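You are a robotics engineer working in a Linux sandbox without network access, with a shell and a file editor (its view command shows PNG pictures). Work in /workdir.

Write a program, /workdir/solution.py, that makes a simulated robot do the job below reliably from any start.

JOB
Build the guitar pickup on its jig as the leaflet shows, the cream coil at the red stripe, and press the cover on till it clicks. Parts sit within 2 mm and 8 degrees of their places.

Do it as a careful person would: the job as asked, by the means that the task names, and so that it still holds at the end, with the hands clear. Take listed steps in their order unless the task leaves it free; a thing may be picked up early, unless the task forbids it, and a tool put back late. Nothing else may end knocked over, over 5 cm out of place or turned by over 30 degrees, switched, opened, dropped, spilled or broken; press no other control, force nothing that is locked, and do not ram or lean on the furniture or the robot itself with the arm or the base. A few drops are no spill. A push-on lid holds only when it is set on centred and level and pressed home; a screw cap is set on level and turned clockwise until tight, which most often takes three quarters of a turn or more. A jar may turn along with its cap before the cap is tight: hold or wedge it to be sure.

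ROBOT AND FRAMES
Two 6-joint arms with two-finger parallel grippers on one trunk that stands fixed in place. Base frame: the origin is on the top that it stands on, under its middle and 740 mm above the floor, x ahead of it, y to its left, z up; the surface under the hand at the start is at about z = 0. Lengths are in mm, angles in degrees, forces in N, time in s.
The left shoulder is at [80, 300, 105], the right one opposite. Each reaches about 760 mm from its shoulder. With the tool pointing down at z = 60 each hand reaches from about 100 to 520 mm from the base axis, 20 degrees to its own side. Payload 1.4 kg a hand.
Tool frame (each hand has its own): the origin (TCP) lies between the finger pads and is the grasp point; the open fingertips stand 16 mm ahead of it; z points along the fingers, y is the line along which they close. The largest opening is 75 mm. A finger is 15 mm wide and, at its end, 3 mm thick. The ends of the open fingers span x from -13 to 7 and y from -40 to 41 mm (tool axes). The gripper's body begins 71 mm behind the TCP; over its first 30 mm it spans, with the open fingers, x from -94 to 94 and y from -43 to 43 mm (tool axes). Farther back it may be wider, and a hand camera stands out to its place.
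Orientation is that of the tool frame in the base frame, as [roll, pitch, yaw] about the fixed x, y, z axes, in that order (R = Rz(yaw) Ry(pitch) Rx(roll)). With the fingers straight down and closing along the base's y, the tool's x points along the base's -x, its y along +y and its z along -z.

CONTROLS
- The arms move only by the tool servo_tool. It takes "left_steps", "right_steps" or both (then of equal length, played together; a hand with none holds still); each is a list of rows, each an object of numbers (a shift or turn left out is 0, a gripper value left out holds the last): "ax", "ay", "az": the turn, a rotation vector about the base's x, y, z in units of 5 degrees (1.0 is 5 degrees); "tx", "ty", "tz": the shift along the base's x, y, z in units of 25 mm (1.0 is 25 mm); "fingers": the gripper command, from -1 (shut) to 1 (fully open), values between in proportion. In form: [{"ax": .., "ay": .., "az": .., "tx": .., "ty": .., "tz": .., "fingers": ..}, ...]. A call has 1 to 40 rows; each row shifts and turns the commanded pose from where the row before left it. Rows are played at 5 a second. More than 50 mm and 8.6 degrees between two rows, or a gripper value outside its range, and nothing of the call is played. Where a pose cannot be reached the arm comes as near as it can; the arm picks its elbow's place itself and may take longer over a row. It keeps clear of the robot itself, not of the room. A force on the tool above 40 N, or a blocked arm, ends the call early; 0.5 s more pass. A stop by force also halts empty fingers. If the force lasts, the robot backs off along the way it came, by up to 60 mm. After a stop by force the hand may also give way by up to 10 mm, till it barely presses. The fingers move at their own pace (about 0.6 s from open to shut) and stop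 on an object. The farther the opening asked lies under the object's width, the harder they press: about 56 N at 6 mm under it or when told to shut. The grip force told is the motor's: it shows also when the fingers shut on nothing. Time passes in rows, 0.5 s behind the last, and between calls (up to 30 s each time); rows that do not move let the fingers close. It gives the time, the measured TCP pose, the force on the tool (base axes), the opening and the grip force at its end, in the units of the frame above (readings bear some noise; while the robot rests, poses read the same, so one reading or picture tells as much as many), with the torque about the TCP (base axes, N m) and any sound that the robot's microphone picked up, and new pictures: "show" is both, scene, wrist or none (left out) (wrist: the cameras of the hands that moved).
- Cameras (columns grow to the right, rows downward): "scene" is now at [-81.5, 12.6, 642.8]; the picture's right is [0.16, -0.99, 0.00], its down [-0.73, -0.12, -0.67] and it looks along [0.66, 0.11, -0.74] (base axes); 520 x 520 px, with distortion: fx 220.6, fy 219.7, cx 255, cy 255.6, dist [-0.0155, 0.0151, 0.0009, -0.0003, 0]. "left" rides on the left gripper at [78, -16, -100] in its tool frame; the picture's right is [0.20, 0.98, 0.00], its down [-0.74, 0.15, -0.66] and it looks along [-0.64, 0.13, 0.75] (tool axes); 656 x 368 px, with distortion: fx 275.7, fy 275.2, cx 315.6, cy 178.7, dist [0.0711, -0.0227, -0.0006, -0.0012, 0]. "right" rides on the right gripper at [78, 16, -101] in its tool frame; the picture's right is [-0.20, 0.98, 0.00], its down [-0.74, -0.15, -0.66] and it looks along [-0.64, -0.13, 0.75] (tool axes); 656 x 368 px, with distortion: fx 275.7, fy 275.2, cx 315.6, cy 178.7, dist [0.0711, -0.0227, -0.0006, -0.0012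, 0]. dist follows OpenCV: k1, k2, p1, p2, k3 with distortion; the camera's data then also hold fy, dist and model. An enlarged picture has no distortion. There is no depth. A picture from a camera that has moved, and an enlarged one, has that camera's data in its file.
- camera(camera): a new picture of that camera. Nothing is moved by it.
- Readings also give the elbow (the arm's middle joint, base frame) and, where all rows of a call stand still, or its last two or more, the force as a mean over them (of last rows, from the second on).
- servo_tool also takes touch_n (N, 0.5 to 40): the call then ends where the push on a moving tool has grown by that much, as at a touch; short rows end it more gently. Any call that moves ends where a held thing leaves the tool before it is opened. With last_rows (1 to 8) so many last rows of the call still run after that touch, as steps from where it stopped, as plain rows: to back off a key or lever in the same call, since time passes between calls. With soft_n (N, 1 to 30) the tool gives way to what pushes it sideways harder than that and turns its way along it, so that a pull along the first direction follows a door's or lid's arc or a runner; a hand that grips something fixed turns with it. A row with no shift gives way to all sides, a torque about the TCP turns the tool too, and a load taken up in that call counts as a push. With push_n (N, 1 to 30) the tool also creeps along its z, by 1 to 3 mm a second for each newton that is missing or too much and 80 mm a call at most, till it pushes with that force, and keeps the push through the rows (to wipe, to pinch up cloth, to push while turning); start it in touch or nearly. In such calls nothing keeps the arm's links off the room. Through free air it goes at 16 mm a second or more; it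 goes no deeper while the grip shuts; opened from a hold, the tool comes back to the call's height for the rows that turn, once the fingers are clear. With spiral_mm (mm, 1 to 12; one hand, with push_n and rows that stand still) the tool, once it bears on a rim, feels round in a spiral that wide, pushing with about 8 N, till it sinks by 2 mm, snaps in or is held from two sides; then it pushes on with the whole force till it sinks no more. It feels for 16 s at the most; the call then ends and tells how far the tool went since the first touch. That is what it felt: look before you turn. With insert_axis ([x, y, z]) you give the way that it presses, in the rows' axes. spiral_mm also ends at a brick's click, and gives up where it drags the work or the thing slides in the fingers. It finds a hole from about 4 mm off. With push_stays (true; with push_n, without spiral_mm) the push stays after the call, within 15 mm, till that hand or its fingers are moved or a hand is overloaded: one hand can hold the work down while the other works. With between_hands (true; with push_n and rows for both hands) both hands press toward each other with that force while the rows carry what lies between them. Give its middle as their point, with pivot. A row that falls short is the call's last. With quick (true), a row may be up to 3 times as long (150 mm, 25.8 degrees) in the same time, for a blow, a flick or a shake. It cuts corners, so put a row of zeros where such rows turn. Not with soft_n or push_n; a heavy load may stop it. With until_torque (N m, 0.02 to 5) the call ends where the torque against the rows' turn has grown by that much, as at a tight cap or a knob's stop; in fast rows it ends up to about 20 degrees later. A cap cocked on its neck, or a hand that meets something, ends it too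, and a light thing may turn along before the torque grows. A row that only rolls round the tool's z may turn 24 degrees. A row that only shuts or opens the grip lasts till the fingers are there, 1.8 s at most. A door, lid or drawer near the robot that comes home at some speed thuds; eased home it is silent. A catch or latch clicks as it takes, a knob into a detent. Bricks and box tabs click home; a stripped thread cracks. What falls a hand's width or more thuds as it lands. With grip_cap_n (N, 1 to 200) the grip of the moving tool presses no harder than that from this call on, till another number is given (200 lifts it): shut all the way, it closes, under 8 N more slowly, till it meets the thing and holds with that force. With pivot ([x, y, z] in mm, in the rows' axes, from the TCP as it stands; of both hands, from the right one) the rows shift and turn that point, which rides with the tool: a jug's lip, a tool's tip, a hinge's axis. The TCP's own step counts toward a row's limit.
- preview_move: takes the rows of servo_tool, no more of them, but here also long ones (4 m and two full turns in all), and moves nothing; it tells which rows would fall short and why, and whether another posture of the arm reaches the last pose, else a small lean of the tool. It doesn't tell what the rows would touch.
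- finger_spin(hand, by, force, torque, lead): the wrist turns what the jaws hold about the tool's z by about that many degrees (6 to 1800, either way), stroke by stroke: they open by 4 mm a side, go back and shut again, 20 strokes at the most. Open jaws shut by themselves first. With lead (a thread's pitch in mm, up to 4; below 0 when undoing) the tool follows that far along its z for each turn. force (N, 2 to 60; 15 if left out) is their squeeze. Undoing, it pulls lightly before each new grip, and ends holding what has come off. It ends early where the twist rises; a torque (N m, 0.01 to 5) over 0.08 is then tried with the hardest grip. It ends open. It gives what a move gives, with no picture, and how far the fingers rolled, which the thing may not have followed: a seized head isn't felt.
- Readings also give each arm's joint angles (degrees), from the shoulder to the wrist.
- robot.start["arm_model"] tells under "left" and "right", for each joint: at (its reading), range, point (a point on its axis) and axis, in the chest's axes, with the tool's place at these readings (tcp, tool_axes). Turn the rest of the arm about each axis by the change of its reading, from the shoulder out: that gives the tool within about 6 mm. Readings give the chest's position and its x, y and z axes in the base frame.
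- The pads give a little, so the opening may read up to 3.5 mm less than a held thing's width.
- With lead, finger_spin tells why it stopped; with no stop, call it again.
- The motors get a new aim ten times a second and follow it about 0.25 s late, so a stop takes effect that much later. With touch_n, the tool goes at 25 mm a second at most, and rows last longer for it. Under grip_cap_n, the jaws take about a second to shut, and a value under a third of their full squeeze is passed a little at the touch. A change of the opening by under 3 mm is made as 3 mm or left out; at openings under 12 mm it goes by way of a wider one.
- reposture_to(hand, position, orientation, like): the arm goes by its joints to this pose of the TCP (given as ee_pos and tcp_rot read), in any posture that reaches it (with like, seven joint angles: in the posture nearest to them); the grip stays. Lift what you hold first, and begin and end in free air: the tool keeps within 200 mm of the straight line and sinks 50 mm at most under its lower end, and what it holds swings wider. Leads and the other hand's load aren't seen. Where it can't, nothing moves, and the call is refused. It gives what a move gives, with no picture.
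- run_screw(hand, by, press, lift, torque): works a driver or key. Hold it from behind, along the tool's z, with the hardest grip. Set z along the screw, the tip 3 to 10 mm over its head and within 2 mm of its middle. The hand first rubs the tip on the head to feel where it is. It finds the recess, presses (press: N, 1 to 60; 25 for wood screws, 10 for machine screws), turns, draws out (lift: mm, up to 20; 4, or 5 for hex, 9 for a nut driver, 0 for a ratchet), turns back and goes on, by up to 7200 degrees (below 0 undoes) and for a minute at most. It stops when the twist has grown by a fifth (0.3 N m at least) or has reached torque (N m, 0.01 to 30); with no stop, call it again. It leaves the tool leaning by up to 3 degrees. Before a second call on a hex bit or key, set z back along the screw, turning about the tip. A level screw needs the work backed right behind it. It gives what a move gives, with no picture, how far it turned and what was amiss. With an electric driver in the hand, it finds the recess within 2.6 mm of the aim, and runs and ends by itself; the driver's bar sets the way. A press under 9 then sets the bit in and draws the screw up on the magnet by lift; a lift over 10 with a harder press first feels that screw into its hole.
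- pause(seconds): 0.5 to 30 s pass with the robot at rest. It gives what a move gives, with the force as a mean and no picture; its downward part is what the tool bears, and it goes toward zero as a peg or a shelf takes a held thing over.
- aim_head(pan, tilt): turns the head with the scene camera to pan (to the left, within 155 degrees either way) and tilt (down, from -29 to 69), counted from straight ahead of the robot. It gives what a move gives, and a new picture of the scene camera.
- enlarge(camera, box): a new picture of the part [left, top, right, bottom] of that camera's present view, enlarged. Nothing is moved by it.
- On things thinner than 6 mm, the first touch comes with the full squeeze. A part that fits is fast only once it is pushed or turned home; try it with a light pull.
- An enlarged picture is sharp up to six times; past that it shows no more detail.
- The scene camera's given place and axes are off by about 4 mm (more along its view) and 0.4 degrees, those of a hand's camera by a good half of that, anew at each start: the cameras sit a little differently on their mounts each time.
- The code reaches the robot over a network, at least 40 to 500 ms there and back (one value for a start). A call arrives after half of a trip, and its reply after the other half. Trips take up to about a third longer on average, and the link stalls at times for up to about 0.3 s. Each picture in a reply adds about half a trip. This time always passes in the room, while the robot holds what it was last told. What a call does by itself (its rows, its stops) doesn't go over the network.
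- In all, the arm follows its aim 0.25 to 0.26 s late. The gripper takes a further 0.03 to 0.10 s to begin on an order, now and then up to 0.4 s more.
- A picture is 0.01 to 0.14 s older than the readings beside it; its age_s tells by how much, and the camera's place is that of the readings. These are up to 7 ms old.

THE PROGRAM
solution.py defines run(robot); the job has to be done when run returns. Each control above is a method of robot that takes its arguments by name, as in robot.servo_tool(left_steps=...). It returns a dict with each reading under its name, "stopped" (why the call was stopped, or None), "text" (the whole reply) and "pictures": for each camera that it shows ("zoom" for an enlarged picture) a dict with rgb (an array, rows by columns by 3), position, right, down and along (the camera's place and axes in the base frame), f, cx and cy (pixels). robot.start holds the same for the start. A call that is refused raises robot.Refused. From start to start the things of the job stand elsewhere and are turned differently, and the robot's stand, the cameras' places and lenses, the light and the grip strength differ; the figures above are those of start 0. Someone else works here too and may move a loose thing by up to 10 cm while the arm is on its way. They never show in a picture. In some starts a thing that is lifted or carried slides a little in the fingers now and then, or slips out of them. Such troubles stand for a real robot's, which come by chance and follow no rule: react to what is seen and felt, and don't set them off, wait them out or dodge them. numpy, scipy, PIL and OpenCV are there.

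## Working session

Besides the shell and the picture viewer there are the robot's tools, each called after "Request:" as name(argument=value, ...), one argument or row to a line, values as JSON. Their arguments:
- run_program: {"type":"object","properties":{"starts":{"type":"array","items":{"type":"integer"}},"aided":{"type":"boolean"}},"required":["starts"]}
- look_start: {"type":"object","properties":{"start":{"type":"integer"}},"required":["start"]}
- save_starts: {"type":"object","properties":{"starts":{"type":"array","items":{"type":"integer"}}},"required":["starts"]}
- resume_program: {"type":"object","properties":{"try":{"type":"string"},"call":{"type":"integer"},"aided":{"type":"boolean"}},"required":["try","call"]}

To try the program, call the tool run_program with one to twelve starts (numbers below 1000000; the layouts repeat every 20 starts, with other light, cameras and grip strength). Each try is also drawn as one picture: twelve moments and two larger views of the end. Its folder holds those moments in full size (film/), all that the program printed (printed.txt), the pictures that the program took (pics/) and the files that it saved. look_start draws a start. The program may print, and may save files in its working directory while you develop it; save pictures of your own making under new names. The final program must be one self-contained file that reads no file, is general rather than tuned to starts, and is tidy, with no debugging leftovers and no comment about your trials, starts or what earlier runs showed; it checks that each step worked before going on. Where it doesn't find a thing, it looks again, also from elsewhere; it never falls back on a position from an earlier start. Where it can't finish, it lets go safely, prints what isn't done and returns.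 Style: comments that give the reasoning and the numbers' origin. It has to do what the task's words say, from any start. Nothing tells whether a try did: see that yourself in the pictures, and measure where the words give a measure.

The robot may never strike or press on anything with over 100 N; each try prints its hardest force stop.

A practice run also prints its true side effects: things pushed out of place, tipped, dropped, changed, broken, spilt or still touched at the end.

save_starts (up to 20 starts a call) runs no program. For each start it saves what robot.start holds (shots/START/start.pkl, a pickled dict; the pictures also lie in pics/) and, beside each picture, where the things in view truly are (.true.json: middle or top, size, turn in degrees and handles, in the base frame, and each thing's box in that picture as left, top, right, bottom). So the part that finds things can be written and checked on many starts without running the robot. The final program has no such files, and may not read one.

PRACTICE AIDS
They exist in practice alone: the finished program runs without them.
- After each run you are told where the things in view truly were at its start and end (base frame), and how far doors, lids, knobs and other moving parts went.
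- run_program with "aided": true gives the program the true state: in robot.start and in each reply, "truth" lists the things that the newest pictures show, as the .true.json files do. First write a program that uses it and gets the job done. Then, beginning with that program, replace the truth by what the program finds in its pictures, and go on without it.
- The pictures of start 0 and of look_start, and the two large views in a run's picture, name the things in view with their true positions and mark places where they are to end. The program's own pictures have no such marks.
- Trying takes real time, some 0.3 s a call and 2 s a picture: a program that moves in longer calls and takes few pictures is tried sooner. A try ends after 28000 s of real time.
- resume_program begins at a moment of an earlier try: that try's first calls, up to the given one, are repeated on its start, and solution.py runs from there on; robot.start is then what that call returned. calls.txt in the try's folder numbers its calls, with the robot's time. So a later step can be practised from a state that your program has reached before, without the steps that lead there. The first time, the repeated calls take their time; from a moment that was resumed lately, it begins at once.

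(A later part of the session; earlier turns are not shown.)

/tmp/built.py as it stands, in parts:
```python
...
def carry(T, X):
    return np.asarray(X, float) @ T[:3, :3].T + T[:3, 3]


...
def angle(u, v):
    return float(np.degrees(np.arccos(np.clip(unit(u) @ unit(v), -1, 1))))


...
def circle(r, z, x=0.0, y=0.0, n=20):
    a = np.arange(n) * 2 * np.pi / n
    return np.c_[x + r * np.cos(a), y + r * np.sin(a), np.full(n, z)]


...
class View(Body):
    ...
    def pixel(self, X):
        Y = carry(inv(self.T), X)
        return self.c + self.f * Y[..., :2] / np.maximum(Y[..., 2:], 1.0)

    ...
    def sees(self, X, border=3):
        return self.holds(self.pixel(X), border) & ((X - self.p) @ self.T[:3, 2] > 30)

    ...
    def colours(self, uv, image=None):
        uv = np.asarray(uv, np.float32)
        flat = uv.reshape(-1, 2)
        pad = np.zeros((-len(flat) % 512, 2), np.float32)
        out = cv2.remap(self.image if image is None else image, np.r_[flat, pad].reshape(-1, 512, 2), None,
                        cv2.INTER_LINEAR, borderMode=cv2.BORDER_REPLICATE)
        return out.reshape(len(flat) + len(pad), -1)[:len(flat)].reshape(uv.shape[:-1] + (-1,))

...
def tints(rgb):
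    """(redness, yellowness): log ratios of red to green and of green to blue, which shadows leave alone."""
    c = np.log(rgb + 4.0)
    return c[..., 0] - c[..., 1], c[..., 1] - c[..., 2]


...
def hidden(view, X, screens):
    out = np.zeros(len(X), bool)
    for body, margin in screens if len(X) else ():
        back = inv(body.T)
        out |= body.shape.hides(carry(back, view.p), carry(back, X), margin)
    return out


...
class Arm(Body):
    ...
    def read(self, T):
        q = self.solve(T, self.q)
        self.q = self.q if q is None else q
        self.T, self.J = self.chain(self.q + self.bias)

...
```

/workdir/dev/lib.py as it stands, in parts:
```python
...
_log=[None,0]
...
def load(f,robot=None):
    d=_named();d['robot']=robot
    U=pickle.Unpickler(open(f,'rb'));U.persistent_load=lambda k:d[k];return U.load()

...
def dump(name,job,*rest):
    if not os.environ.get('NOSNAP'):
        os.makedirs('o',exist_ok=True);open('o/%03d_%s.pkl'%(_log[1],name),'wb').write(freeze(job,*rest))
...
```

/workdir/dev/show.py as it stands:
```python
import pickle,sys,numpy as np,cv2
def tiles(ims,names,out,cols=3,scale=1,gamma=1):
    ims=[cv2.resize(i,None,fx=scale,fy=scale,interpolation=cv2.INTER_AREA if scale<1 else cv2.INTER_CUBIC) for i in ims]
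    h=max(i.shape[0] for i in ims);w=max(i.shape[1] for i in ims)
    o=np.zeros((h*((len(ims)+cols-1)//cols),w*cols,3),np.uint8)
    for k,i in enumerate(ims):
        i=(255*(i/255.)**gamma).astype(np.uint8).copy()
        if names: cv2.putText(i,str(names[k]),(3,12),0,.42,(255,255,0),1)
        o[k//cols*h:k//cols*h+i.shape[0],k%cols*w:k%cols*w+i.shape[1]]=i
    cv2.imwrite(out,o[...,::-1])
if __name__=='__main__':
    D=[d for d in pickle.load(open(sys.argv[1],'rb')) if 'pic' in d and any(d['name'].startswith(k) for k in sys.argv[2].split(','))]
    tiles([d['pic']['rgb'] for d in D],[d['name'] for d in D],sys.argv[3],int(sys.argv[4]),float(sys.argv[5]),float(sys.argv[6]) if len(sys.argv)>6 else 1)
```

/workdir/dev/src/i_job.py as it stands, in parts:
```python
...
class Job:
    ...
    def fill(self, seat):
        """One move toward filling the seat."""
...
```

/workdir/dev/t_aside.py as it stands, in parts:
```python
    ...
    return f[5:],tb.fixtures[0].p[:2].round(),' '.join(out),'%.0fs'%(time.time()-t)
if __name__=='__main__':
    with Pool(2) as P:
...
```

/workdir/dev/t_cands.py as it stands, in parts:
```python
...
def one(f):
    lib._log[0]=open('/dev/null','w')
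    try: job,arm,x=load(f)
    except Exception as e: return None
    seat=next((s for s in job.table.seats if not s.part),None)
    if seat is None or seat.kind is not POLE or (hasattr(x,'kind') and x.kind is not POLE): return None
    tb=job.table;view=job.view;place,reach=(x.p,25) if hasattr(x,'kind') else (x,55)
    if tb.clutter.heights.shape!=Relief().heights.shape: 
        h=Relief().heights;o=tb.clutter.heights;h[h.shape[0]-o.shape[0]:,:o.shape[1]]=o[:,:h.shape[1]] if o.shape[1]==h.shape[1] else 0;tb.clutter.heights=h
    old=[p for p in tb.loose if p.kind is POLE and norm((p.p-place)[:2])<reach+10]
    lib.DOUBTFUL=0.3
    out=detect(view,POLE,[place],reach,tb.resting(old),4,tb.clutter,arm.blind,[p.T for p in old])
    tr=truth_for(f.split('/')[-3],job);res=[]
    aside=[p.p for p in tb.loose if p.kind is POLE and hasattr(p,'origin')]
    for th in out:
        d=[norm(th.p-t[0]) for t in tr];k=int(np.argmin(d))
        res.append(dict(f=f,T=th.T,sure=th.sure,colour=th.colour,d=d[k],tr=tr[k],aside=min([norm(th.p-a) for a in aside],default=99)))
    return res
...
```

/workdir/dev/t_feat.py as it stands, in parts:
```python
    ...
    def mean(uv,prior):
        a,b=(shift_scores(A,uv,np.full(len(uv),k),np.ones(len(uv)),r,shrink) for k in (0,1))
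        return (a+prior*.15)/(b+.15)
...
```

```bash
cd /workdir; cat dev/src/c_view.py
```

```text
# ---------------------------------------------------------------- pictures

class View(Body):
    """A picture without distortion. Its pose is the camera's: x right, y down, z ahead."""

    def __init__(self, picture):
        self.f, self.c = picture["f"], np.array([picture["cx"], picture["cy"]], float)
        rgb = np.ascontiguousarray(picture["rgb"], np.uint8)
        if picture.get("dist") is not None:
            K = np.array([[self.f, 0, self.c[0]], [0, picture["fy"], self.c[1]], [0, 0, 1]])
            square = K.copy()
            square[1, 1] = self.f
            maps = cv2.initUndistortRectifyMap(K, np.asarray(picture["dist"], float), None, square,
                                               rgb.shape[1::-1], cv2.CV_32FC1)
            rgb = cv2.remap(rgb, *maps, cv2.INTER_CUBIC, borderMode=cv2.BORDER_REPLICATE)
        self.rgb = rgb
        self.size = np.array(rgb.shape[1::-1])
        self.foreign = np.zeros(rgb.shape[:2], np.uint8)   # pixels known to show no part
        self.image = cv2.GaussianBlur(rgb.astype(np.float32), (0, 0), 0.7)
        axes = np.array([picture["right"], picture["down"], picture["along"]], float).T
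        self.told = pose(Rotation.from_matrix(axes).as_matrix(), picture["position"])
        super().__init__(self.told)

    def pixel(self, X):
        Y = carry(inv(self.T), X)
        return self.c + self.f * Y[..., :2] / np.maximum(Y[..., 2:], 1.0)

    def ray(self, uv):
        d = (np.asarray(uv, float) - self.c) / self.f
        return np.concatenate([d, np.ones_like(d[..., :1])], -1) @ self.T[:3, :3].T

    def on_level(self, uv, z):
        d = self.ray(uv)
        return self.T[:3, 3] + d * ((z - self.T[2, 3]) / d[..., 2])[..., None]

    def holds(self, uv, border=3):
        return np.all((uv >= border) & (uv < self.size - border), axis=-1)

    def sees(self, X, border=3):
        return self.holds(self.pixel(X), border) & ((X - self.p) @ self.T[:3, 2] > 30)

    def scale(self, X):
        """Pixels to the millimetre at that place."""
        return self.f / max(1.0, (X - self.T[:3, 3]) @ self.T[:3, 2])

    def shows(self, body):
        """Whether any of the body may lie in the picture."""
        depth = (body.p - self.p) @ self.T[:3, 2]
        r = 1.5 * body.shape.radius
        return depth > -r and (depth < r or self.holds(self.pixel(body.p), -r * self.f / (depth - r / 2)))

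    def box(self, X, least):
        """A box of the picture's own shape round these points, at least that wide."""
        uv = np.array([[0, 0], self.size]) if X is None else self.pixel(X).clip(0, self.size)
        share = min(1.0, max(least / self.size[0], *((np.ptp(uv, axis=0) + 8) / self.size)))
        corner = ((uv.min(0) + uv.max(0) - share * self.size) / 2).clip(0, (1 - share) * self.size)
        return [int(v) for v in np.r_[corner, corner + share * self.size]]

    def colours(self, uv, image=None):
        uv = np.asarray(uv, np.float32)
        flat = uv.reshape(-1, 2)
        pad = np.zeros((-len(flat) % 512, 2), np.float32)
        out = cv2.remap(self.image if image is None else image, np.r_[flat, pad].reshape(-1, 512, 2), None,
                        cv2.INTER_LINEAR, borderMode=cv2.BORDER_REPLICATE)
        return out.reshape(len(flat) + len(pad), -1)[:len(flat)].reshape(uv.shape[:-1] + (-1,))

    def cover(self, bodies, shrink=1):
        """Which pixels these bodies take up."""
        mask = np.zeros(np.round(self.size[::-1] / shrink).astype(int), np.uint8)
        for body in bodies:
            for _, _, corners in body.shape.solids:
                uv = ((self.pixel(carry(body.T, corners)) + 0.5) / shrink - 0.5).clip(-9999, 9999)
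                cv2.fillConvexPoly(mask, cv2.convexHull(np.round(uv).astype(np.int32)), 1)
        return mask

    def maps(self, shrink, blind=(), unseen=0.0):
        """Twelve maps from 0 to 1: how clearly an edge crosses each of eight directions, and the four
        colours. Where the blind bodies hide the view they have the value unseen."""
        small = cv2.resize(self.image, None, fx=1 / shrink, fy=1 / shrink, interpolation=cv2.INTER_AREA)
        light = cv2.GaussianBlur(small, (0, 0), 1.5).mean(2) + DARK
        gx, gy = (cv2.Sobel(small, cv2.CV_32F, k, 1 - k) / 8 for k in (1, 0))
        xx, xy, yy = (cv2.GaussianBlur((a * b).mean(2), (0, 0), 0.6) / light ** 2
                      for a, b in ((gx, gx), (gx, gy), (gy, gy)))
        out = []
        for a in np.arange(8) * np.pi / 8:
            across = float(np.cos(2 * a)) * (xx - yy) + float(2 * np.sin(2 * a)) * xy
            out.append(np.maximum(across, 0) / (xx + yy + CLEAR_EDGE ** 2))
        out = np.array(out + colour_shares(small), np.float32)
        out[:, cv2.dilate(self.cover(blind, shrink), np.ones((3, 3))) > 0] = unseen
        return out


def tints(rgb):
    """(redness, yellowness): log ratios of red to green and of green to blue, which shadows leave alone."""
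    c = np.log(rgb + 4.0)
    return c[..., 0] - c[..., 1], c[..., 1] - c[..., 2]


def colour_shares(rgb):
    """Grey has the tints (0.08, 0.07), wood (0.3, 0.45), the mats (-0.45, 0.3), the stripe (1.1, 0.15);
    the cameras' casts shift them by 0.06."""
    a, b = tints(rgb)
    green, red = soft(-a, 0.08, 0.25), soft(a - b, 0.3, 0.55)
    wood = soft(b, 0.2, 0.33) * (1 - green) * (1 - red)
    return [1 - wood - green - red, wood, green, red]


UNSEEN = 0.4         # a map's value where it sees nothing: between a miss and a match
DARK = 30.0          # grey levels added to the brightness that contrast is divided by: shadows are grainy
FAINT_EDGE = 0.008   # contrast per pixel that the grain alone seldom reaches
CLEAR_EDGE = 0.025   # contrast per pixel from which an edge counts in full


def seen_rows(view, body, screens=(), most=500, border=3):
    """The rows of the body's edge points that the view can show; screens are (body, margin) of what
    may stand in the way."""
    shape, T, E = body.shape, body.T, body.shape.edges
    eye = carry(inv(T), view.p)
    ray = unit(eye - E[:, :3])
    a, b = (ray * E[:, 6:9]).sum(1), (ray * E[:, 9:12]).sum(1)
    rows = np.flatnonzero(np.where(E[:, 13] > 0, a * b < 0, np.maximum(a, b) > 0.1))
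    X = carry(T, E[rows, :3])
    rows = rows[view.sees(X, border)]
    if len(rows) > most:
        rows = rows[np.linspace(0, len(rows) - 1, most).astype(int)]
    rows = rows[~shape.hides(eye, E[rows, :3], -0.08)]
    X = carry(T, E[rows, :3])
    keep = ~hidden(view, X, [screen for screen in screens if screen[0] is not body])
    return rows[keep]


def hidden(view, X, screens):
    out = np.zeros(len(X), bool)
    for body, margin in screens if len(X) else ():
        back = inv(body.T)
        out |= body.shape.hides(carry(back, view.p), carry(back, X), margin)
    return out


def projected(view, body, rows):
    """Pixels of these edge points, and their edges' normals in the picture."""
    T, E = body.T, body.shape.edges[rows]
    X = carry(T, E[:, :3])
    uv = view.pixel(X)
    return uv, unit(view.pixel(X + 0.2 * E[:, 3:6] @ T[:3, :3].T) - uv)[:, ::-1] * [1, -1]


def seen_edges(view, body, screens=(), most=500):
    rows = seen_rows(view, body, screens, most)
    return rows, *projected(view, body, rows)


def edges_near(view, uv, normal, reach):
    """The three best edges within reach pixels along each normal: (distances, clearness 0 to 1)."""
    s = np.arange(-np.ceil(reach) - 2, np.ceil(reach) + 2.1)
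    side = normal[:, ::-1] * [1, -1]
    P = uv[:, None, None] + s[None, :, None, None] * normal[:, None, None] \
        + np.array([-1.3, 0, 1.3])[None, None, :, None] * side[:, None, None]
    line = view.colours(P).mean(2)
    slope = norm(line[:, 2:] - line[:, :-2]) / (2 * 3 ** 0.5)
    lo, mid, hi = slope[:, :-2], slope[:, 1:-1], slope[:, 2:]
    contrast = mid / (line[:, 2:-2].mean(2) + DARK)
    clear = np.where((mid >= lo) & (mid > hi) & (contrast > FAINT_EDGE),
                     contrast ** 2 / (contrast ** 2 + CLEAR_EDGE ** 2), 0)
    where = s[2:-2] + 0.5 * (lo - hi) / np.minimum(lo - 2 * mid + hi, -1e-6)
    best = np.argsort(-clear * np.exp(-0.5 * (s[2:-2] / reach) ** 2), axis=1)[:, :3]
    return np.take_along_axis(where, best, 1), np.take_along_axis(clear, best, 1)


def seen_patches(view, body, screens, border=3):
    P = body.shape.patches
    X = carry(body.T, P[:, :3])
    keep = view.sees(X, border)
    keep[keep] = ~hidden(view, X[keep], [(body, -0.08)] + [screen for screen in screens if screen[0] is not body])
    return X[keep], P[keep, 3].astype(int)


def way_of(normal):
    """The edge map that shows edges with these normals."""
    return np.round(np.arctan2(normal[:, 1], normal[:, 0]) / (np.pi / 8)).astype(int) % 8


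def template(view, bodies, screens, most=150, border=3):
    """What the bodies should look like: (points, the map that each should be high in, weights)."""
    parts = [(np.zeros((0, 3)), np.zeros(0, int), np.zeros(0))]
    for body in bodies:
        rows = seen_rows(view, body, screens, most, border)
        way = way_of(projected(view, body, rows)[1])
        parts.append((carry(body.T, body.shape.edges[rows, :3]), way, body.shape.edges[rows, 12]))
        X, colour = seen_patches(view, body, screens, border)
        parts.append((X, colour, np.ones(len(X))))
    return [np.concatenate(part) for part in zip(*parts)]


def share_in_sight(view, body, screens):
    return template(view, [body], screens, 200)[2].sum() / (template(view, [body], (), 200)[2].sum() + 1e-6)


def shift_scores(maps, uv, which, weight, reach, shrink):
    """How well (0 to 1) a template fits the maps at each shift up to reach pixels."""
    r = int(np.ceil(reach / shrink))
    total = np.zeros((2 * r + 1, 2 * r + 1), np.float32)
    for k, (u, v), w in zip(which, np.round((uv + 0.5) / shrink - 0.5).astype(int), weight.tolist()):
        patch = maps[k, max(v - r, 0):max(v + r + 1, 0), max(u - r, 0):max(u + r + 1, 0)]
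        total[max(r - v, 0):, max(r - u, 0):][:patch.shape[0], :patch.shape[1]] += w * patch
    return total / max(weight.sum(), 1e-6)


def peaks(scores, most, least=0.0):
    """(score, column, row) of the highest local maxima."""
    v, u = np.nonzero((scores >= cv2.dilate(scores, np.ones((5, 5)))) & (scores > least))
    return [(float(scores[v[k], u[k]]), u[k], v[k]) for k in np.argsort(-scores[v, u])[:most]]


def spread(shift, tilt, yaw=None, height=None):
    """Covariance of a nudge from its standard deviations."""
    return np.diag(np.square([shift, shift, shift if height is None else height,
                              tilt, tilt, tilt if yaw is None else yaw])).astype(float)


class Fit:
    """Fits the poses of the free bodies to the pictures' edges by Gauss-Newton, and moves them there.

    free gives each body's covariance about the pose that it has in priors, or else has now; it may
    hold a view's carrier. sights are (view, body, screens), and reaches the search widths in pixels,
    one for each round. share and count then tell, for each body, what part of its visible edge the
    pictures confirm and how much is visible; cov has the free bodies' new covariances."""

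    def __init__(self, free, sights, reaches=(6, 4, 2.5, 2), priors=None):
        self.share, self.count, self.cov = defaultdict(float), defaultdict(float), dict(free)
        self.slot = {body: slice(6 * k, 6 * k + 6) for k, body in enumerate(free)}
        priors = {body: body.T for body in free} | (priors or {})
        stiff = block_diag(*(np.linalg.inv(cov) for cov in free.values()))
        if not sights:
            return
        for k, reach in enumerate(reaches):
            if k % 3 == 0:
                seen = [seen_rows(*sight) for sight in sights]
            terms = [self._terms(view, body, rows, reach) for (view, body, _), rows in zip(sights, seen)]
            slope, where, clear, weight, shared = (np.concatenate(part) for part in zip(*terms))
            if not len(slope):
                return
            first = np.flatnonzero(shared)
            away = np.concatenate([offset(body.T, priors[body]) for body in free])
            d = np.zeros(len(away))
            for width in (0.7 * reach, 0.5 * reach, 0.35 * reach, 0.35 * reach):
                miss = where - (slope @ d)[:, None]
                liking = clear / (1 + (miss / max(width, 0.6)) ** 2) ** 2
                pick = liking.argmax(1)[:, None]
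                miss, liking = (np.take_along_axis(x, pick, 1)[:, 0] for x in (miss, liking))
                w = weight * liking / max(1.2, width) ** 2
                # The points of one straight edge share an error, which more points do not average out.
                A = np.c_[slope, miss]
                sums = np.add.reduceat(A * w[:, None], first)
                N = (A.T * w) @ A - (sums.T / (np.add.reduceat(w, first) + shared[first] ** -2)) @ sums
                H = N[:-1, :-1] + stiff
                d += np.linalg.solve(H, N[:-1, -1] - stiff @ (away + d))
            for body, slot in self.slot.items():
                body.T = nudged(body.T, d[slot])
        cov = np.linalg.inv(H)
        self.cov = {body: cov[slot, slot] for body, slot in self.slot.items()}
        for (_, body, _), (slope, where, clear, weight, _) in zip(sights, terms):
            hit = np.minimum(1, 2 * clear) * np.exp(-0.5 * ((where - (slope @ d)[:, None]) / 0.8) ** 2)
            self.share[body] += weight @ hit.max(1)
            self.count[body] += weight.sum()
        for body, count in self.count.items():
            self.share[body] /= max(count, 1.0)

    def _terms(self, view, body, rows, reach):
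        """Per edge point: how the nudges move it across its edge, the edges near it, its weight and,
        at each edge's first point, the edge's own error in pixels (0.08 mm, more for a vague edge)."""
        slope, E = np.zeros((len(rows), 6 * len(self.slot))), body.shape.edges[rows]
        if not len(rows):
            return slope, np.zeros((0, 3)), np.zeros((0, 3)), np.zeros(0), np.zeros(0)
        uv, normal = projected(view, body, rows)
        X = carry(body.T, E[:, :3])
        Y = carry(inv(view.T), X)
        g = np.c_[normal, -(normal * Y[:, :2]).sum(1) / Y[:, 2]] * (view.f / Y[:, 2:]) @ view.T[:3, :3].T
        for mover, sign in ((body, 1), (view, -1), (view.carrier, -1)):
            if mover in self.slot:
                slope[:, self.slot[mover]] = sign * np.c_[g, np.radians(cross(X - mover.p, g))]
        shared = np.hypot(0.2, 0.08 / E[:, 12].clip(0.25, 1) * view.f / Y[:, 2]) * (np.diff(E[:, 14], prepend=-1) != 0)
        return slope, *edges_near(view, uv, normal, reach), E[:, 12], shared


def guesses(view, mover, cov, bodies, screens):
    """Poses of the mover, within cov of the present one, at which the bodies roughly fit the picture.

    A crowd of poses improves by differential evolution, on finer and finer maps."""
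    prior, sign, root = mover.T, 1 if mover in bodies else -1, np.linalg.cholesky(cov)
    # What rides with the camera stays in place in the picture, and so is masked there.
    blind = [body for body, _ in screens if view.carrier is body.carrier is not None and body not in bodies]
    screens = [screen for screen in screens if screen[0] not in blind]
    rng = np.random.default_rng(0)
    crowd = np.zeros((1, 6))

    def pixels(Z, X):
        d, back = sign * Z @ root.T, view.T[:3, :3].T
        R = back @ Rotation.from_rotvec(d[:, 3:], degrees=True).as_matrix()
        shift = ((d[:, :3] + prior[:3, 3] - view.p) @ back.T) if sign > 0 else \
            (R @ d[:, :3, None])[..., 0] + back @ (prior[:3, 3] - view.p)
        Y = R.astype(np.float32) @ (X - prior[:3, 3]).T.astype(np.float32) + shift[..., None].astype(np.float32)
        return Y[:, :2] * (view.f / np.maximum(Y[:, 2:], 10)) + view.c[:, None].astype(np.float32)

    X = template(view, bodies, screens, 20)[0]
    reach = 2.5 * np.median(pixels(rng.normal(0, 1.3, (40, 6)), X).std(0).max(0)) if len(X) > 5 else 0
    if reach < 5:
        return [prior]
    X, which, weight = template(view, bodies, screens, 150, -0.6 * min(reach, 60))
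    some = rng.permutation(len(X))[:400]
    X, which, weight = X[some], which[some], (weight[some] / weight[some].sum()).astype(np.float32)
    for shrink in [k for k in (8, 4) if k < reach / 3] + [2]:
        maps = np.pad(view.maps(shrink, blind, UNSEEN), ((0, 0), (1, 1), (1, 1)), constant_values=UNSEEN)

        def score(Z):
            u, v = ((pixels(Z, X) + 0.5) / shrink + 1).astype(np.int32).transpose(1, 0, 2)
            found = maps[which, v.clip(0, maps.shape[1] - 1), u.clip(0, maps.shape[2] - 1)]
            return found @ weight - 0.002 * np.square(Z).sum(1)

        crowd = np.r_[crowd[:70], rng.normal(0, 1, (1200, 6)) * rng.uniform(0.5, 1.6, (1200, 1))]
        value = score(crowd)
        order = np.argsort(-value)[:120]
        crowd, value = crowd[order], value[order]
        for _ in range(10):
            a, b, c = rng.integers(len(crowd), size=(3, len(crowd)))
            leaders = crowd[np.argsort(-value)[a // 4]]
            step = rng.uniform(0.2, 0.8, (len(crowd), 1))
            new = crowd + step * (crowd[b] - crowd[c] + (leaders - crowd) * (a % 2)[:, None])
            new_value = score(new)
            crowd, value = np.where((new_value > value)[:, None], new, crowd), np.maximum(new_value, value)
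    order = np.argsort(-value)[:40]
    uv, out = pixels(crowd[order], X), []
    for k in range(len(order)):
        if value[order[k]] > value.max() - 0.05 and all(np.abs(uv[k] - uv[j]).mean() > 3 for j in out):
            out.append(k)
    return [nudged(prior, root @ crowd[order[k]]) for k in out[:3]] + [prior] * (sign > 0)


def agreement(view, bodies, screens, fit):
    """How much (0 to 1) of the fitted bodies' edges and colours the picture confirms."""
    hits, count = sum(fit.share[b] * fit.count[b] for b in bodies), sum(fit.count[b] for b in bodies)
    for body in bodies:
        X, colour = seen_patches(view, body, screens)
        if len(X):
            hits += np.array(colour_shares(view.colours(view.pixel(X))))[colour - GREY, np.arange(len(X))].sum()
            count += len(X)
    return hits / max(count, 10)


def seek(view, mover, cov, bodies, screens, others=None):
    """Like Fit for one view, but from as far off as cov allows.

    The mover is the camera, its carrier or the one body; others are further free bodies."""
    priors, sights = {mover: mover.T}, [(view, body, screens) for body in bodies]
    starts, tried = guesses(view, mover, cov, bodies, screens), []
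    for mover.T in starts if len(starts) > 1 else ():
        fit = Fit({mover: cov}, sights, (9, 6, 4, 2.5), priors)
        tried.append((agreement(view, bodies, screens, fit), mover.T))
    mover.T = max(tried, key=lambda t: t[0])[1] if tried else starts[0]
    return Fit({mover: cov} | (others or {}), sights, (4, 2.5, 2) if tried else (8, 5, 3.5, 2.5, 2, 2), priors)
```

```bash
cd /workdir; cat dev/src/h_table.py dev/src/j_run.py dev/head.txt dev/dev_solution.py
```

```text
# ---------------------------------------------------------------- what is known of the table

# The coil board's blocks hold the baseplate, the magnet and the spacers at these places on it.
HOLDERS = {BASEPLATE: [at(-40, 45, 28.8)], MAGNET: [at(45, 45, 23)], SPACER: [at(45, -5, 23), at(45, -50, 23)]}


class Table:
    """The fixtures, the seats, the loose parts, and the walls and the clutter that are not to be touched.
    empty has the sightings that a closer look has not confirmed."""

    def __init__(self):
        self.fixtures, self.seats, self.loose, self.walls, self.empty = [], [], [], [], []
        self.clutter = Relief()

    def seated(self):
        return [seat.part for seat in self.seats if seat.part]

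    def things(self):
        return self.fixtures + self.seated() + [part for part in self.loose if part.sure > LIKELY]

    def resting(self, but=()):
        return [thing for thing in self.things() if thing.carrier is None and thing not in but]

    def bodies(self):
        """All that stands in a hand's way."""
        return self.resting() + self.walls + [self.clutter]

    def neighbours(self, part):
        """The loose parts within 12 mm of this one, the nearest first."""
        gaps = {other: other.gap(part.skin()).min() for other in self.loose if other is not part and other.sure > LIKELY}
        return sorted((other for other in gaps if gaps[other] < 12), key=gaps.get)

    def strike(self, part):
        self.loose.remove(part)
        self.empty.append(part.p)

    def board_of(self, kind):
        return self.fixtures[1 if kind in (POLE, COVER) else 2]

    def map(self, wide, top, lacking=None):
        """Takes all anew from the scene camera's pictures. Parts are sought round their boards, and all over
        the table where some are not found or are known to be lacking. Tells whether the jig and the boards were found."""
        found = find_fixtures(top, self.fixtures, self.seated())
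        if found is None:
            return False
        if not self.fixtures:
            self.fixtures, self.seats = found, seats_on(found[0])
        for old, new in zip(self.fixtures, found):
            if norm(new.corners() - old.corners()).max() > 1.5:
                shift = new.T @ inv(old.T)
                log('FIXTURE MOVED', offset(new.T, old.T))  #D
                for thing in [old] + self.seated() * (old.kind is JIG):
                    thing.T = shift @ thing.T
        leaflets = find_leaflet(wide)
        self.walls = leaflets + robot_bases()
        top.foreign |= grown(top.cover(self.walls + robot_parts()), 3)
        self.clutter = find_clutter(top, self.fixtures, leaflets)
        before, self.loose = self.loose, []
        for kind in (BASEPLATE, MAGNET, SPACER, BOBBIN, COVER, POLE):
            most = sum(seat.kind is kind and not seat.part for seat in self.seats)
            if not most:
                continue
            board = self.board_of(kind)
            expected = [part.T for part in before if part.kind is kind] + [board.T @ T for T in HOLDERS.get(kind, ())]
            extra = 2 * (kind is POLE) + 2 * (kind is lacking)
            for rings in (3,) if kind is lacking else (1, 3):
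                parts = detect(top, kind, cells_round(board.p, rings), 55, self.resting(), most + extra, self.clutter, (), expected)
                if kind is POLE or sum(part.sure > CLEAR for part in parts) >= most:
                    break
            for part in parts[:most] if kind is not POLE else ():
                part.sure = max(part.sure, LIKELY + 0.01)   # a big part is in the way even if poorly seen
            self.loose += [part for part in parts if part.sure > 0.7 or all(norm(part.p - p) > 4 for p in self.empty)]
        log('MAP', ' '.join('%s%s%.2f' % (nm(p)[:2], (p.colour or ' ')[0], p.sure) for p in self.loose))  #D
        snap(top, self.things()[3:], ())  #D
        return True

    def candidates(self, seat):
        """The loose parts that may be for this seat: the likely ones or else the doubtful, the surest first.
        Far from both its board and the jig, a sighting counts less."""
        def merit(part):
            away = min(norm(part.p - fixture.p) for fixture in (self.fixtures[0], self.board_of(part.kind)))
            return part.sure + part.checked + (part.colour == seat.colour) - max(0, away - 150) / 200

        parts = sorted((part for part in self.loose if part.sure > DOUBTFUL and seat.takes(part)), key=merit)[::-1]
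        return [part for part in parts if part.sure > LIKELY] or parts

    def open_seats(self, name):
        return [seat for seat in self.seats if seat.name == name and not seat.part]

    def intruders(self):
        """The loose parts that lie on the pickup or against it, the highest first."""
        back = inv(self.fixtures[0].T)
        parts = [part for part in self.loose if part.sure > LIKELY and
                 np.all(np.abs(carry(back, part.skin()) - 50 * EZ) < (45, 24, 27), axis=1).any()]
        return sorted(parts, key=lambda part: -part.p[2])

    def accept(self, part, seat):
        """Counts the part as seated if it sits in this seat or in one like it; tells whether it does."""
        for like in self.open_seats(seat.name):
            if like.takes(part) and like.holds(part):
                self.loose.remove(part)
                part.cov, like.part = spread(0.4, 0.2, 0.5, 0.1), part
                if part.kind is POLE:
                    part.T = like.T
                return True
        return False

    def revise(self, view, kind, place, reach, blind):
        """Searches a hand's picture for things of that kind round the place. Each one found takes over from
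        the nearest one known; gives those that were found."""
        old = [part for part in self.loose if part.kind is kind and norm((part.p - place)[:2]) < reach + kind.shape.radius]
        seen = []
        for new in detect(view, kind, [place], reach, self.resting(old), 4 if kind is POLE else max(1, len(old)),
                          self.clutter, blind, [part.T for part in old]):
            near = [part for part in old if part not in seen and norm((part.p - new.p)[:2]) < 6 + kind.shape.radius]
            # Two sightings at one place vouch for each other.
            vouched = any(part.sure > LIKELY and (kind is not POLE or norm(part.p - new.p) < 6) for part in near)
            if new.sure > ((LIKELY, DOUBTFUL) if kind is POLE else (CLEAR, LIKELY))[vouched]:
                part = min(near, key=lambda part: norm(part.p - new.p)) if near else new
                # Of the poses that look the same, the one nearest to the old keeps a chosen grip valid.
                part.T = min((new.T @ T for T in kind.alike), key=lambda T: norm(offset(T, part.T)[3:]))
                part.sure, part.cov, part.checked = max(new.sure, LIKELY + 0.01), new.cov, True
                if kind is not BOBBIN or abs(part.T[2, 2]) > 0.7:   # a coil on its side hardly shows its flanges
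                    part.colour = new.colour
                self.loose += [part] * (part is new)
                seen.append(part)
        return seen

    def spare_places(self, part):
        """Poses, with costs, on free and level ground near the jig in which the part lies more as its seat
        needs it. It may be let go tipped by 0.7 of the angle at which it would balance, and then drops flat."""
        heights = np.maximum(Relief(self.resting([part]) + self.walls).heights, self.clutter.heights)
        r, jig, spots = int(part.shape.radius + 20), self.fixtures[0], []
        grid = np.array(list(itertools.product(range(150, 400, 10), range(-330, 331, 10))))
        for p in grid[np.argsort(norm(grid - jig.p[:2] + [80, 0]))]:
            i, j = p - NEAR_CORNER
            ground = heights[i - r:i + r, j - r:j + r]
            if len(spots) < 3 and np.ptp(ground) < 0.5 and ground.max() < 14 and all(norm(p - s[:2]) > 60 for s in spots):
                spots.append(np.r_[p, ground.max()])
        present = levelled(part.T[:3, :3])
        most = min(42, 0.7 * np.degrees(np.arctan2(*part.kind.half[1:])))
        faces = [(90, 0), (0, 2)] if part.kind is POLE else \
            [(0, 0)] + [(k * tip, cost) for tip, cost in ((most / 2, 0.5), (most, 1.2), (90, 8)) for k in SIGNS]
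        turns = [(turn([0, 0, heading(jig.T[:3, 0]) + yaw]) @ turn([tip, 0, 0]), cost + abs(yaw) / 90)
                 for tip, cost in faces for yaw in (0, 45, -45, 90)] + [(present, 11)]
        return sorted(((pose(R, spot + (0.3 - (part.shape.corners @ R[2]).min()) * EZ), cost + 0.5 * k)
                       for k, spot in enumerate(spots) for R, cost in turns), key=lambda goal: goal[1])
def run(robot):
    robot = Counting(robot)  #D
    job = Job(robot)
    try:
        job.build()
    except Impasse as why:
        print("Stopped: %s." % why)
    job.finish()
    missing = [seat.name for seat in job.table.seats if not seat.part]
    log('END', missing, robot.t, 'cpu %d' % time.process_time(), 'MB', __import__('resource').getrusage(0).ru_maxrss // 1024)  #D
    print("Not done: " + ", ".join(missing) if missing else "The pickup is built.")
"""Builds a guitar pickup on its jig, in the leaflet's order: baseplate, magnet, two spacers, the cream coil at the
red stripe and the black one, six silver poles in the cream coil, six gold ones in the black, and the cover.

The scene camera maps the table by fitting edge models of the parts to its pictures. The arms' readings are
millimetres and degrees off, so the hand's camera finds the hand's true pose from the jig and the boards before
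each fine move. Each part is looked at before it is taken, in the fingers and in its place; when a step fails, the
table is mapped anew and the step is tried again.
"""
import sys, signal; sys.path.insert(0,'/workdir/dev')
import lib
def run(robot):
    def bark(*a): raise lib.Watchdog('ALARM')
    try: signal.signal(signal.SIGALRM, bark); signal.alarm(lib.LIMIT+120)
    except Exception as e: lib.log('no alarm', e)
    try: lib.run(robot)
    except lib.Watchdog as w:
        import traceback; lib.log('WATCHDOG', w, traceback.format_exc()[-900:])
    except Exception:
        import traceback; lib.log('CRASH', traceback.format_exc()); raise
```

```bash
cd /workdir; cat > /tmp/st.py <<'E'
import re,glob,numpy as np
rows=[];held=[]
for f in sorted(glob.glob('runs/03[3-5]_start*/log.txt')):
    seat=None;loc=[];L=open(f).read().split('\n')
    for i,l in enumerate(L):
        if l.startswith('=='): seat=l.split()[1:5];hs=[]
        if not seat or seat[2]!='pole': continue
        if l.strip().startswith('held'): hs.append((float(l.split(']')[1].split()[0]),int(l.split()[-1])))
        if l.strip().startswith('link'): lk=float(l.split()[-1]);hs=[]
        if l.strip().startswith('locate'): loc.append(float(l.split()[-1]))
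        if 'PLACED' in l:
            v=[float(x) for x in re.findall(r'-?\d+\.?\d*',l)]
            fl=[x for x in L[i+1:i+3] if 'filling' in x]
            rows.append((f[5:-8],seat[0],seat[1],v[2],loc[:],fl[0].split()[1:] if fl else None,'TROUBLE' in ' '.join(L[i+1:i+3]),lk,hs[:]));loc=[]
print(len(rows))
for r in rows:
    if abs(r[3])>1.4 or r[4][0]<0.45: print(*r[:7])
s=np.array([[float(x) for x in r[5]] for r in rows if r[2]=='silver' and r[5]])
print('silver',len(s),np.percentile(s,[0,2,10,50,90,98,100],axis=0).T)
s=np.array([[float(x) for x in r[5]] for r in rows if r[2]=='gold' and r[5]])
print('gold',len(s),np.percentile(s,[0,2,10,50,90,98,100],axis=0).T)
for c in('silver','gold'):
    print(c,'seated share',np.percentile([r[4][0] for r in rows if r[2]==c],[0,2,10,25,50,90]), 'margin',np.percentile([r[4][0]-max(r[4][2:]) for r in rows if r[2]==c and len(r[4])>2],[0,2,5,10,25,50,90]))
    print(c,'link',np.percentile([r[7] for r in rows if r[2]==c],[0,2,10,25,50,90]),'held',np.percentile([np.median([h[0] for h in r[8]]) for r in rows if r[2]==c and r[8]],[0,2,10,25,50,90]))
E
python3 /tmp/st.py
```

```text
230
033_start17 11 silver -0.38 [0.42, 0.4, 0.39, 0.35, 0.33, 0.3] None False
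033_start6 8 silver 12.65 [0.23, 0.24, 0.19, 0.3, 0.29, 0.35] None True
033_start6 8 silver 0.0 [0.23, 0.25, 0.25, 0.28, 0.18, 0.27] ['0.19', '0.28', '0.90'] False
034_start5 16 gold 12.53 [0.11, 0.22, 0.35, 0.45, 0.46, 0.5] None True
034_start9 14 gold 4.32 [0.0, 0.29, 0.32, 0.25, 0.19, 0.24] None False
035_start11 11 silver 7.73 [0.38, 0.3, 0.46, 0.52, 0.36, 0.23] ['0.18', '0.30', '0.75'] False
035_start14 11 silver 0.46 [0.41, 0.53, 0.17, 0.13, 0.16, 0.16] ['1.07', '0.98', '0.15'] False
silver 107 [[0.     0.     0.07   0.11   0.154  0.19   1.07  ]
 [0.     0.01   0.096  0.14   0.204  0.2776 0.98  ]
 [0.15   0.3    0.472  0.62   0.764  1.2488 1.37  ]]
gold 111 [[-0.03  -0.008  0.31   0.39   0.56   1.06   1.25 ]
 [ 0.     0.004  0.4    1.42   1.58   1.63   1.68 ]
 [ 0.06   0.072  0.14   0.31   0.42   1.398  1.59 ]]
silver seated share [0.23   0.3848 0.548  0.59   0.63   0.75  ] margin [-0.14   -0.0372  0.244   0.368   0.41    0.47    0.58  ]
silver link [0.     0.3548 0.568  0.76   0.86   0.932 ] held [0.435  0.4828 0.624  0.72   0.7625 0.843 ]
gold seated share [0.    0.482 0.58  0.69  0.78  0.85 ] margin [-0.39   0.114  0.21   0.26   0.36   0.52   0.67 ]
gold link [0.   0.31 0.51 0.69 0.79 0.9 ] held [0.28   0.5144 0.619  0.705  0.75   0.831 ]
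```

```bash
cd /workdir; ls runs/035_start11/o/*.pkl | tr '\n' ' '; cat > /tmp/t2.py <<'E'
import sys; sys.path.insert(0,'/workdir/dev')
import os;os.environ['NOSNAP']='1'
from lib import *
import lib
from multiprocessing import Pool
def one(f):
    lib._log[0]=open('/dev/null','w')
    job,arm,part,seat=load(f)
    if part.kind is not POLE: return
    tb=job.table;view=job.view;out=[]
    white=np.percentile(view.image[::8, ::8].mean(2), 92)
    for s in tb.seats:
        if s.kind is POLE and s.parent.part:
            scr=[x for x in job.screens if x[0] is not s.part and x[0] is not part]
            X = carry(s.T, np.r_[circle(0.6, 8.5, n=4), circle(1.4, 8.5, n=10)])
            X = X[view.sees(X) & ~hidden(view, X, scr)]
            if len(X)<9: continue
            rgb = np.median(view.colours(view.pixel(X)), axis=0)
            Y=carry(s.parent.part.T,circle(5.3, 5.52, s.link[0, 3], n=24))
            fl=np.median(view.colours(view.pixel(Y)),axis=0)
            out.append((f[5:-11],tb.seats.index(s),s.colour,2 if s is seat else int(s.part is not None),*map(float,tints(rgb)),float(rgb.mean()),float(rgb.mean()/white),*map(float,tints(fl)),float(fl.mean()),angle(view.p-s.T[:3,3],EZ)))
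    return out
if __name__=='__main__':
    with Pool(2) as P: R=[x for r in P.map(one,sorted(glob.glob('runs/03[3-5]*/o/*placed.pkl'))) if r for x in r]
    pickle.dump(R,open('/tmp/fill.pkl','wb'));print(len(R))
E
time python3 /tmp/t2.py
```

```text
runs/035_start11/o/000_survey.pkl runs/035_start11/o/014_placed.pkl runs/035_start11/o/029_placed.pkl runs/035_start11/o/045_placed.pkl runs/035_start11/o/056_placed.pkl runs/035_start11/o/074_placed.pkl runs/035_start11/o/087_placed.pkl runs/035_start11/o/090_inspect.pkl runs/035_start11/o/102_placed.pkl runs/035_start11/o/105_inspect.pkl runs/035_start11/o/125_placed.pkl runs/035_start11/o/128_inspect.pkl runs/035_start11/o/143_placed.pkl runs/035_start11/o/146_inspect.pkl runs/035_start11/o/158_placed.pkl runs/035_start11/o/161_inspect.pkl runs/035_start11/o/170.pkl runs/035_start11/o/171.pkl runs/035_start11/o/180_placed.pkl runs/035_start11/o/183_inspect.pkl runs/035_start11/o/196_placed.pkl runs/035_start11/o/199_inspect.pkl runs/035_start11/o/210_placed.pkl runs/035_start11/o/213_inspect.pkl runs/035_start11/o/225_placed.pkl runs/035_start11/o/228_inspect.pkl runs/035_start11/o/238_placed.pkl runs/035_start11/o/241_inspect.pkl runs/035_start11/o/256_survey.pkl runs/035_start11/o/259_inspect.pkl runs/035_start11/o/276_inspect.pkl runs/035_start11/o/290_placed.pkl runs/035_start11/o/291_survey.pkl runs/035_start11/o/294_astray.pkl runs/035_start11/o/297_inspect.pkl runs/035_start11/o/311_inspect.pkl runs/035_start11/o/327_placed.pkl runs/035_start11/o/328_survey.pkl runs/035_start11/o/331_astray.pkl runs/035_start11/o/334_inspect.pkl runs/035_start11/o/335_survey.pkl runs/035_start11/o/338_inspect.pkl 2460
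real	0m9.489s
user	0m7.450s
sys	0m2.332s
```

```bash
cd /workdir; cat > /tmp/t3.py <<'E'
import pickle,numpy as np
np.set_printoptions(precision=2,suppress=True,linewidth=170)
R=pickle.load(open('/tmp/fill.pkl','rb'))
P=[0,1,5,25,50,75,95,99,100]
for c in('silver','gold'):
  for st in(0,1):
    A=np.array([r[4:] for r in R if r[2]==c and (r[3]>0)==st])
    print(c,'filled' if st else 'empty',len(A))
    for n,x in(('a',A[:,0]),('b',A[:,1]),('mean',A[:,2]),('rel',A[:,3]),('fl b - b',A[:,5]-A[:,1]),('fl ratio',A[:,2]/A[:,6])): print('  %9s'%n,np.percentile(x,P))
def cls(r):
    a,b,m=r[4:7]
    return None if a > 0.35 and a > 0.65 * b or m < 12 else "gold" if b > 0.55 else "silver"
print('filled, wrong')
for r in R:
    if r[3] and cls(r)!=r[2]: print(*r[:4],np.array(r[4:]),cls(r))
print('empty, wrong')
for r in R:
    if not r[3] and cls(r)==r[2]: print(*r[:4],np.array(r[4:]),cls(r))
E
python3 /tmp/t3.py | cut -c1-150 | head -150
```

```text
silver empty 270
          a [0.09 0.13 0.78 0.99 1.07 1.15 1.24 1.29 1.32]
          b [0.2  0.21 0.58 0.77 0.88 1.   1.09 1.15 1.17]
       mean [  9.28   9.57  10.77  14.82  17.48  20.76  28.98 151.29 160.5 ]
        rel [0.08 0.09 0.09 0.1  0.11 0.14 0.22 0.79 0.83]
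   fl b - b [-0.81 -0.79 -0.75 -0.65 -0.54 -0.41 -0.22  0.01  0.03]
   fl ratio [0.08 0.08 0.09 0.1  0.11 0.12 0.19 0.99 1.03]
silver filled 955
          a [-0.03 -0.01  0.    0.08  0.1   0.13  0.18  0.21  0.93]
          b [-0.03  0.    0.02  0.1   0.13  0.16  0.23  0.29  1.47]
       mean [ 22.27  28.72  39.23  84.23 101.05 120.73 242.45 253.39 254.36]
        rel [0.13 0.29 0.36 0.58 0.63 0.73 1.27 1.41 1.67]
   fl b - b [-1.18 -0.    0.13  0.2   0.22  0.23  0.25  0.28  0.3 ]
   fl ratio [0.15 0.37 0.46 0.57 0.61 0.71 1.11 1.26 2.23]
gold empty 895
          a [0.09 0.14 0.53 0.91 1.02 1.13 1.25 1.34 1.5 ]
          b [0.04 0.09 0.13 0.24 0.36 0.56 0.81 0.89 0.99]
       mean [  2.27   3.03   3.97   6.17   8.05  12.22  41.52 100.75 172.89]
        rel [0.02 0.03 0.03 0.04 0.05 0.08 0.25 0.49 0.99]
   fl b - b [-0.87 -0.77 -0.69 -0.44 -0.23 -0.07  0.05  0.12  0.16]
   fl ratio [0.12 0.16 0.18 0.23 0.28 0.39 1.02 1.62 2.07]
gold filled 340
          a [-0.03 -0.01  0.    0.35  0.38  0.42  0.48  0.56  1.01]
          b [0.   0.01 0.08 1.28 1.42 1.52 1.61 1.65 1.72]
       mean [ 12.29  13.64  20.86  48.3   58.9   79.22 241.76 252.91 253.09]
        rel [0.09 0.12 0.2  0.31 0.34 0.48 1.3  1.62 1.66]
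   fl b - b [-1.49 -1.47 -1.44 -1.35 -1.28 -1.14  0.03  0.07  0.09]
   fl ratio [ 0.42  1.21  1.53  1.77  1.98  2.27  3.62  5.08 12.05]
filled, wrong
033_start17/o/347 16 gold 1 [  0.     0.19 239.88   1.08   0.08   0.08 105.09  18.98] silver
033_start17/o/347 17 gold 2 [  0.     0.02 252.36   1.13   0.07   0.08 118.86  16.19] silver
033_start3/o/277 12 gold 1 [  0.11   0.42 157.75   0.79   0.16   0.19  67.26  78.91] silver
033_start3/o/277 13 gold 1 [  0.13   0.42 161.55   0.81   0.15   0.19  66.88  78.43] silver
033_start3/o/277 14 gold 1 [  0.15   0.48 149.91   0.75   0.15   0.19  66.41  77.92] silver
033_start3/o/277 15 gold 1 [  0.18   0.38 121.18   0.61   0.15   0.17  65.54  77.38] silver
033_start6/o/270 12 gold 1 [  0.17   0.35 146.76   0.8    0.19   0.14  81.39  77.91] silver
033_start6/o/270 13 gold 1 [  0.2    0.41 135.66   0.74   0.16   0.14  78.16  77.55] silver
033_start6/o/270 17 gold 2 [  0.19   0.47 142.95   0.78   0.15   0.13  84.63  76.49] silver
034_start5/o/267 6 silver 1 [  0.43   1.47  73.08   0.34   0.16   0.29 166.36  77.99] gold
034_start5/o/267 12 gold 1 [  0.14   0.35 172.94   0.8    0.19   0.26  81.78  78.38] silver
034_start5/o/267 13 gold 1 [  0.12   0.33 182.59   0.85   0.22   0.25  78.88  79.02] silver
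034_start5/o/267 14 gold 1 [  0.12   0.35 184.69   0.86   0.22   0.26  79.27  79.61] silver
034_start5/o/267 15 gold 1 [  0.17   0.42 160.87   0.75   0.24   0.34  80.68  80.15] silver
034_start5/o/320 6 silver 1 [  0.26   0.56 126.18   0.74   0.09   0.26 199.24  26.92] gold
034_start5/o/320 14 gold 1 [ -0.01   0.28 213.7    1.26   0.09   0.1   91.98  19.69] silver
034_start5/o/320 15 gold 1 [ -0.01   0.09 225.51   1.33   0.09   0.09 102.86  16.88] silver
034_start5/o/320 16 gold 2 [ -0.     0.03 230.33   1.35   0.09   0.09 110.84  14.07] silver
034_start6/o/221 12 gold 2 [ 1.01  0.73 15.29  0.09  0.11  0.05 36.61 22.33] None
034_start6/o/249 12 gold 2 [  0.     0.   253.09   1.28   0.11   0.04 134.75  17.2 ] silver
034_start6/o/338 13 gold 1 [  0.     0.01 252.93   1.28   0.12   0.05 111.27  12.82] silver
034_start6/o/338 14 gold 1 [  0.     0.01 253.06   1.28   0.11   0.05 150.14  11.57] silver
034_start6/o/338 15 gold 1 [  0.     0.01 252.38   1.27   0.1    0.05 162.98  11.13] silver
034_start6/o/338 16 gold 1 [  0.     0.01 253.     1.28   0.1    0.05 161.13  11.6 ] silver
034_start6/o/338 17 gold 2 [  0.     0.   252.87   1.28   0.1    0.06 155.47  12.89] silver
034_start9/o/306 12 gold 1 [  0.     0.1  245.74   1.61   0.1    0.1   88.94  11.3 ] silver
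034_start9/o/306 13 gold 1 [  0.     0.02 252.3    1.66   0.1    0.09 113.5   10.04] silver
034_start9/o/306 14 gold 1 [  0.     0.01 252.59   1.66   0.1    0.09 120.48   9.8 ] silver
034_start9/o/306 15 gold 1 [  0.     0.03 251.13   1.65   0.1    0.09 119.91  10.67] silver
034_start9/o/306 16 gold 1 [  0.     0.06 248.1    1.63   0.1    0.1  113.65  12.39] silver
034_start9/o/306 17 gold 2 [  0.     0.14 241.74   1.59   0.09   0.09 104.41  14.63] silver
035_start11/o/210 11 silver 1 [  0.93   1.05  22.27   0.13   0.14   0.38 146.78  21.53] None
035_start11/o/238 11 silver 1 [  0.73   0.88  27.45   0.16   0.13   0.34 171.99  20.74] None
035_start11/o/290 11 silver 1 [  0.58   0.45  46.16   0.27   0.09   0.22 196.06  15.55] None
035_start11/o/290 13 gold 1 [ -0.01   0.33 221.     1.3    0.07   0.08  95.78  19.58] silver
035_start11/o/290 14 gold 1 [ -0.     0.14 234.14   1.38   0.06   0.07 106.48  16.94] silver
035_start11/o/290 15 gold 2 [ -0.01   0.04 242.06   1.43   0.06   0.07 117.6   14.39] silver
035_start11/o/327 11 silver 1 [  0.58   0.48  45.65   0.27   0.05   0.19 218.99  14.46] None
035_start11/o/327 13 gold 1 [ -0.01   0.3  221.62   1.29   0.06   0.08  95.97  19.55] silver
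035_start11/o/327 14 gold 1 [ -0.01   0.11 235.45   1.37   0.06   0.08 106.27  16.92] silver
035_start11/o/327 15 gold 1 [ -0.01   0.03 240.8    1.4    0.06   0.07 116.29  14.31] silver
035_start11/o/327 16 gold 2 [ -0.01   0.   242.33   1.41   0.05   0.07 122.46  11.84] silver
035_start13/o/235 12 gold 1 [ -0.03   0.05 232.63   1.37   0.03  -0.01 101.69  10.67] silver
035_start13/o/235 13 gold 2 [ -0.03   0.11 228.03   1.34   0.04  -0.01  92.17  13.71] silver
035_start18/o/299 13 gold 1 [  0.01   0.43 222.04   1.14   0.14   0.15 102.    19.34] silver
035_start18/o/299 14 gold 1 [  0.     0.21 237.4    1.22   0.14   0.15 112.76  16.65] silver
035_start18/o/299 15 gold 1 [  0.01   0.11 243.84   1.25   0.13   0.14 123.31  13.95] silver
035_start18/o/299 16 gold 1 [  0.     0.08 247.47   1.27   0.12   0.14 129.31  11.32] silver
035_start18/o/299 17 gold 2 [  0.     0.05 250.12   1.28   0.11   0.14 138.32   8.88] silver
empty, wrong
033_start6/o/135 9 silver 0 [  0.13   0.21 152.8    0.83   0.14   0.23 154.66  75.61] silver
033_start6/o/135 10 silver 0 [  0.13   0.2  151.55   0.83   0.15   0.22 153.34  75.3 ] silver
033_start6/o/135 11 silver 0 [  0.13   0.2  151.18   0.83   0.14   0.21 146.08  75.06] silver
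035_start11/o/180 11 silver 0 [  0.09   0.21 160.5    0.77   0.1    0.24 157.97  76.61] silver
```

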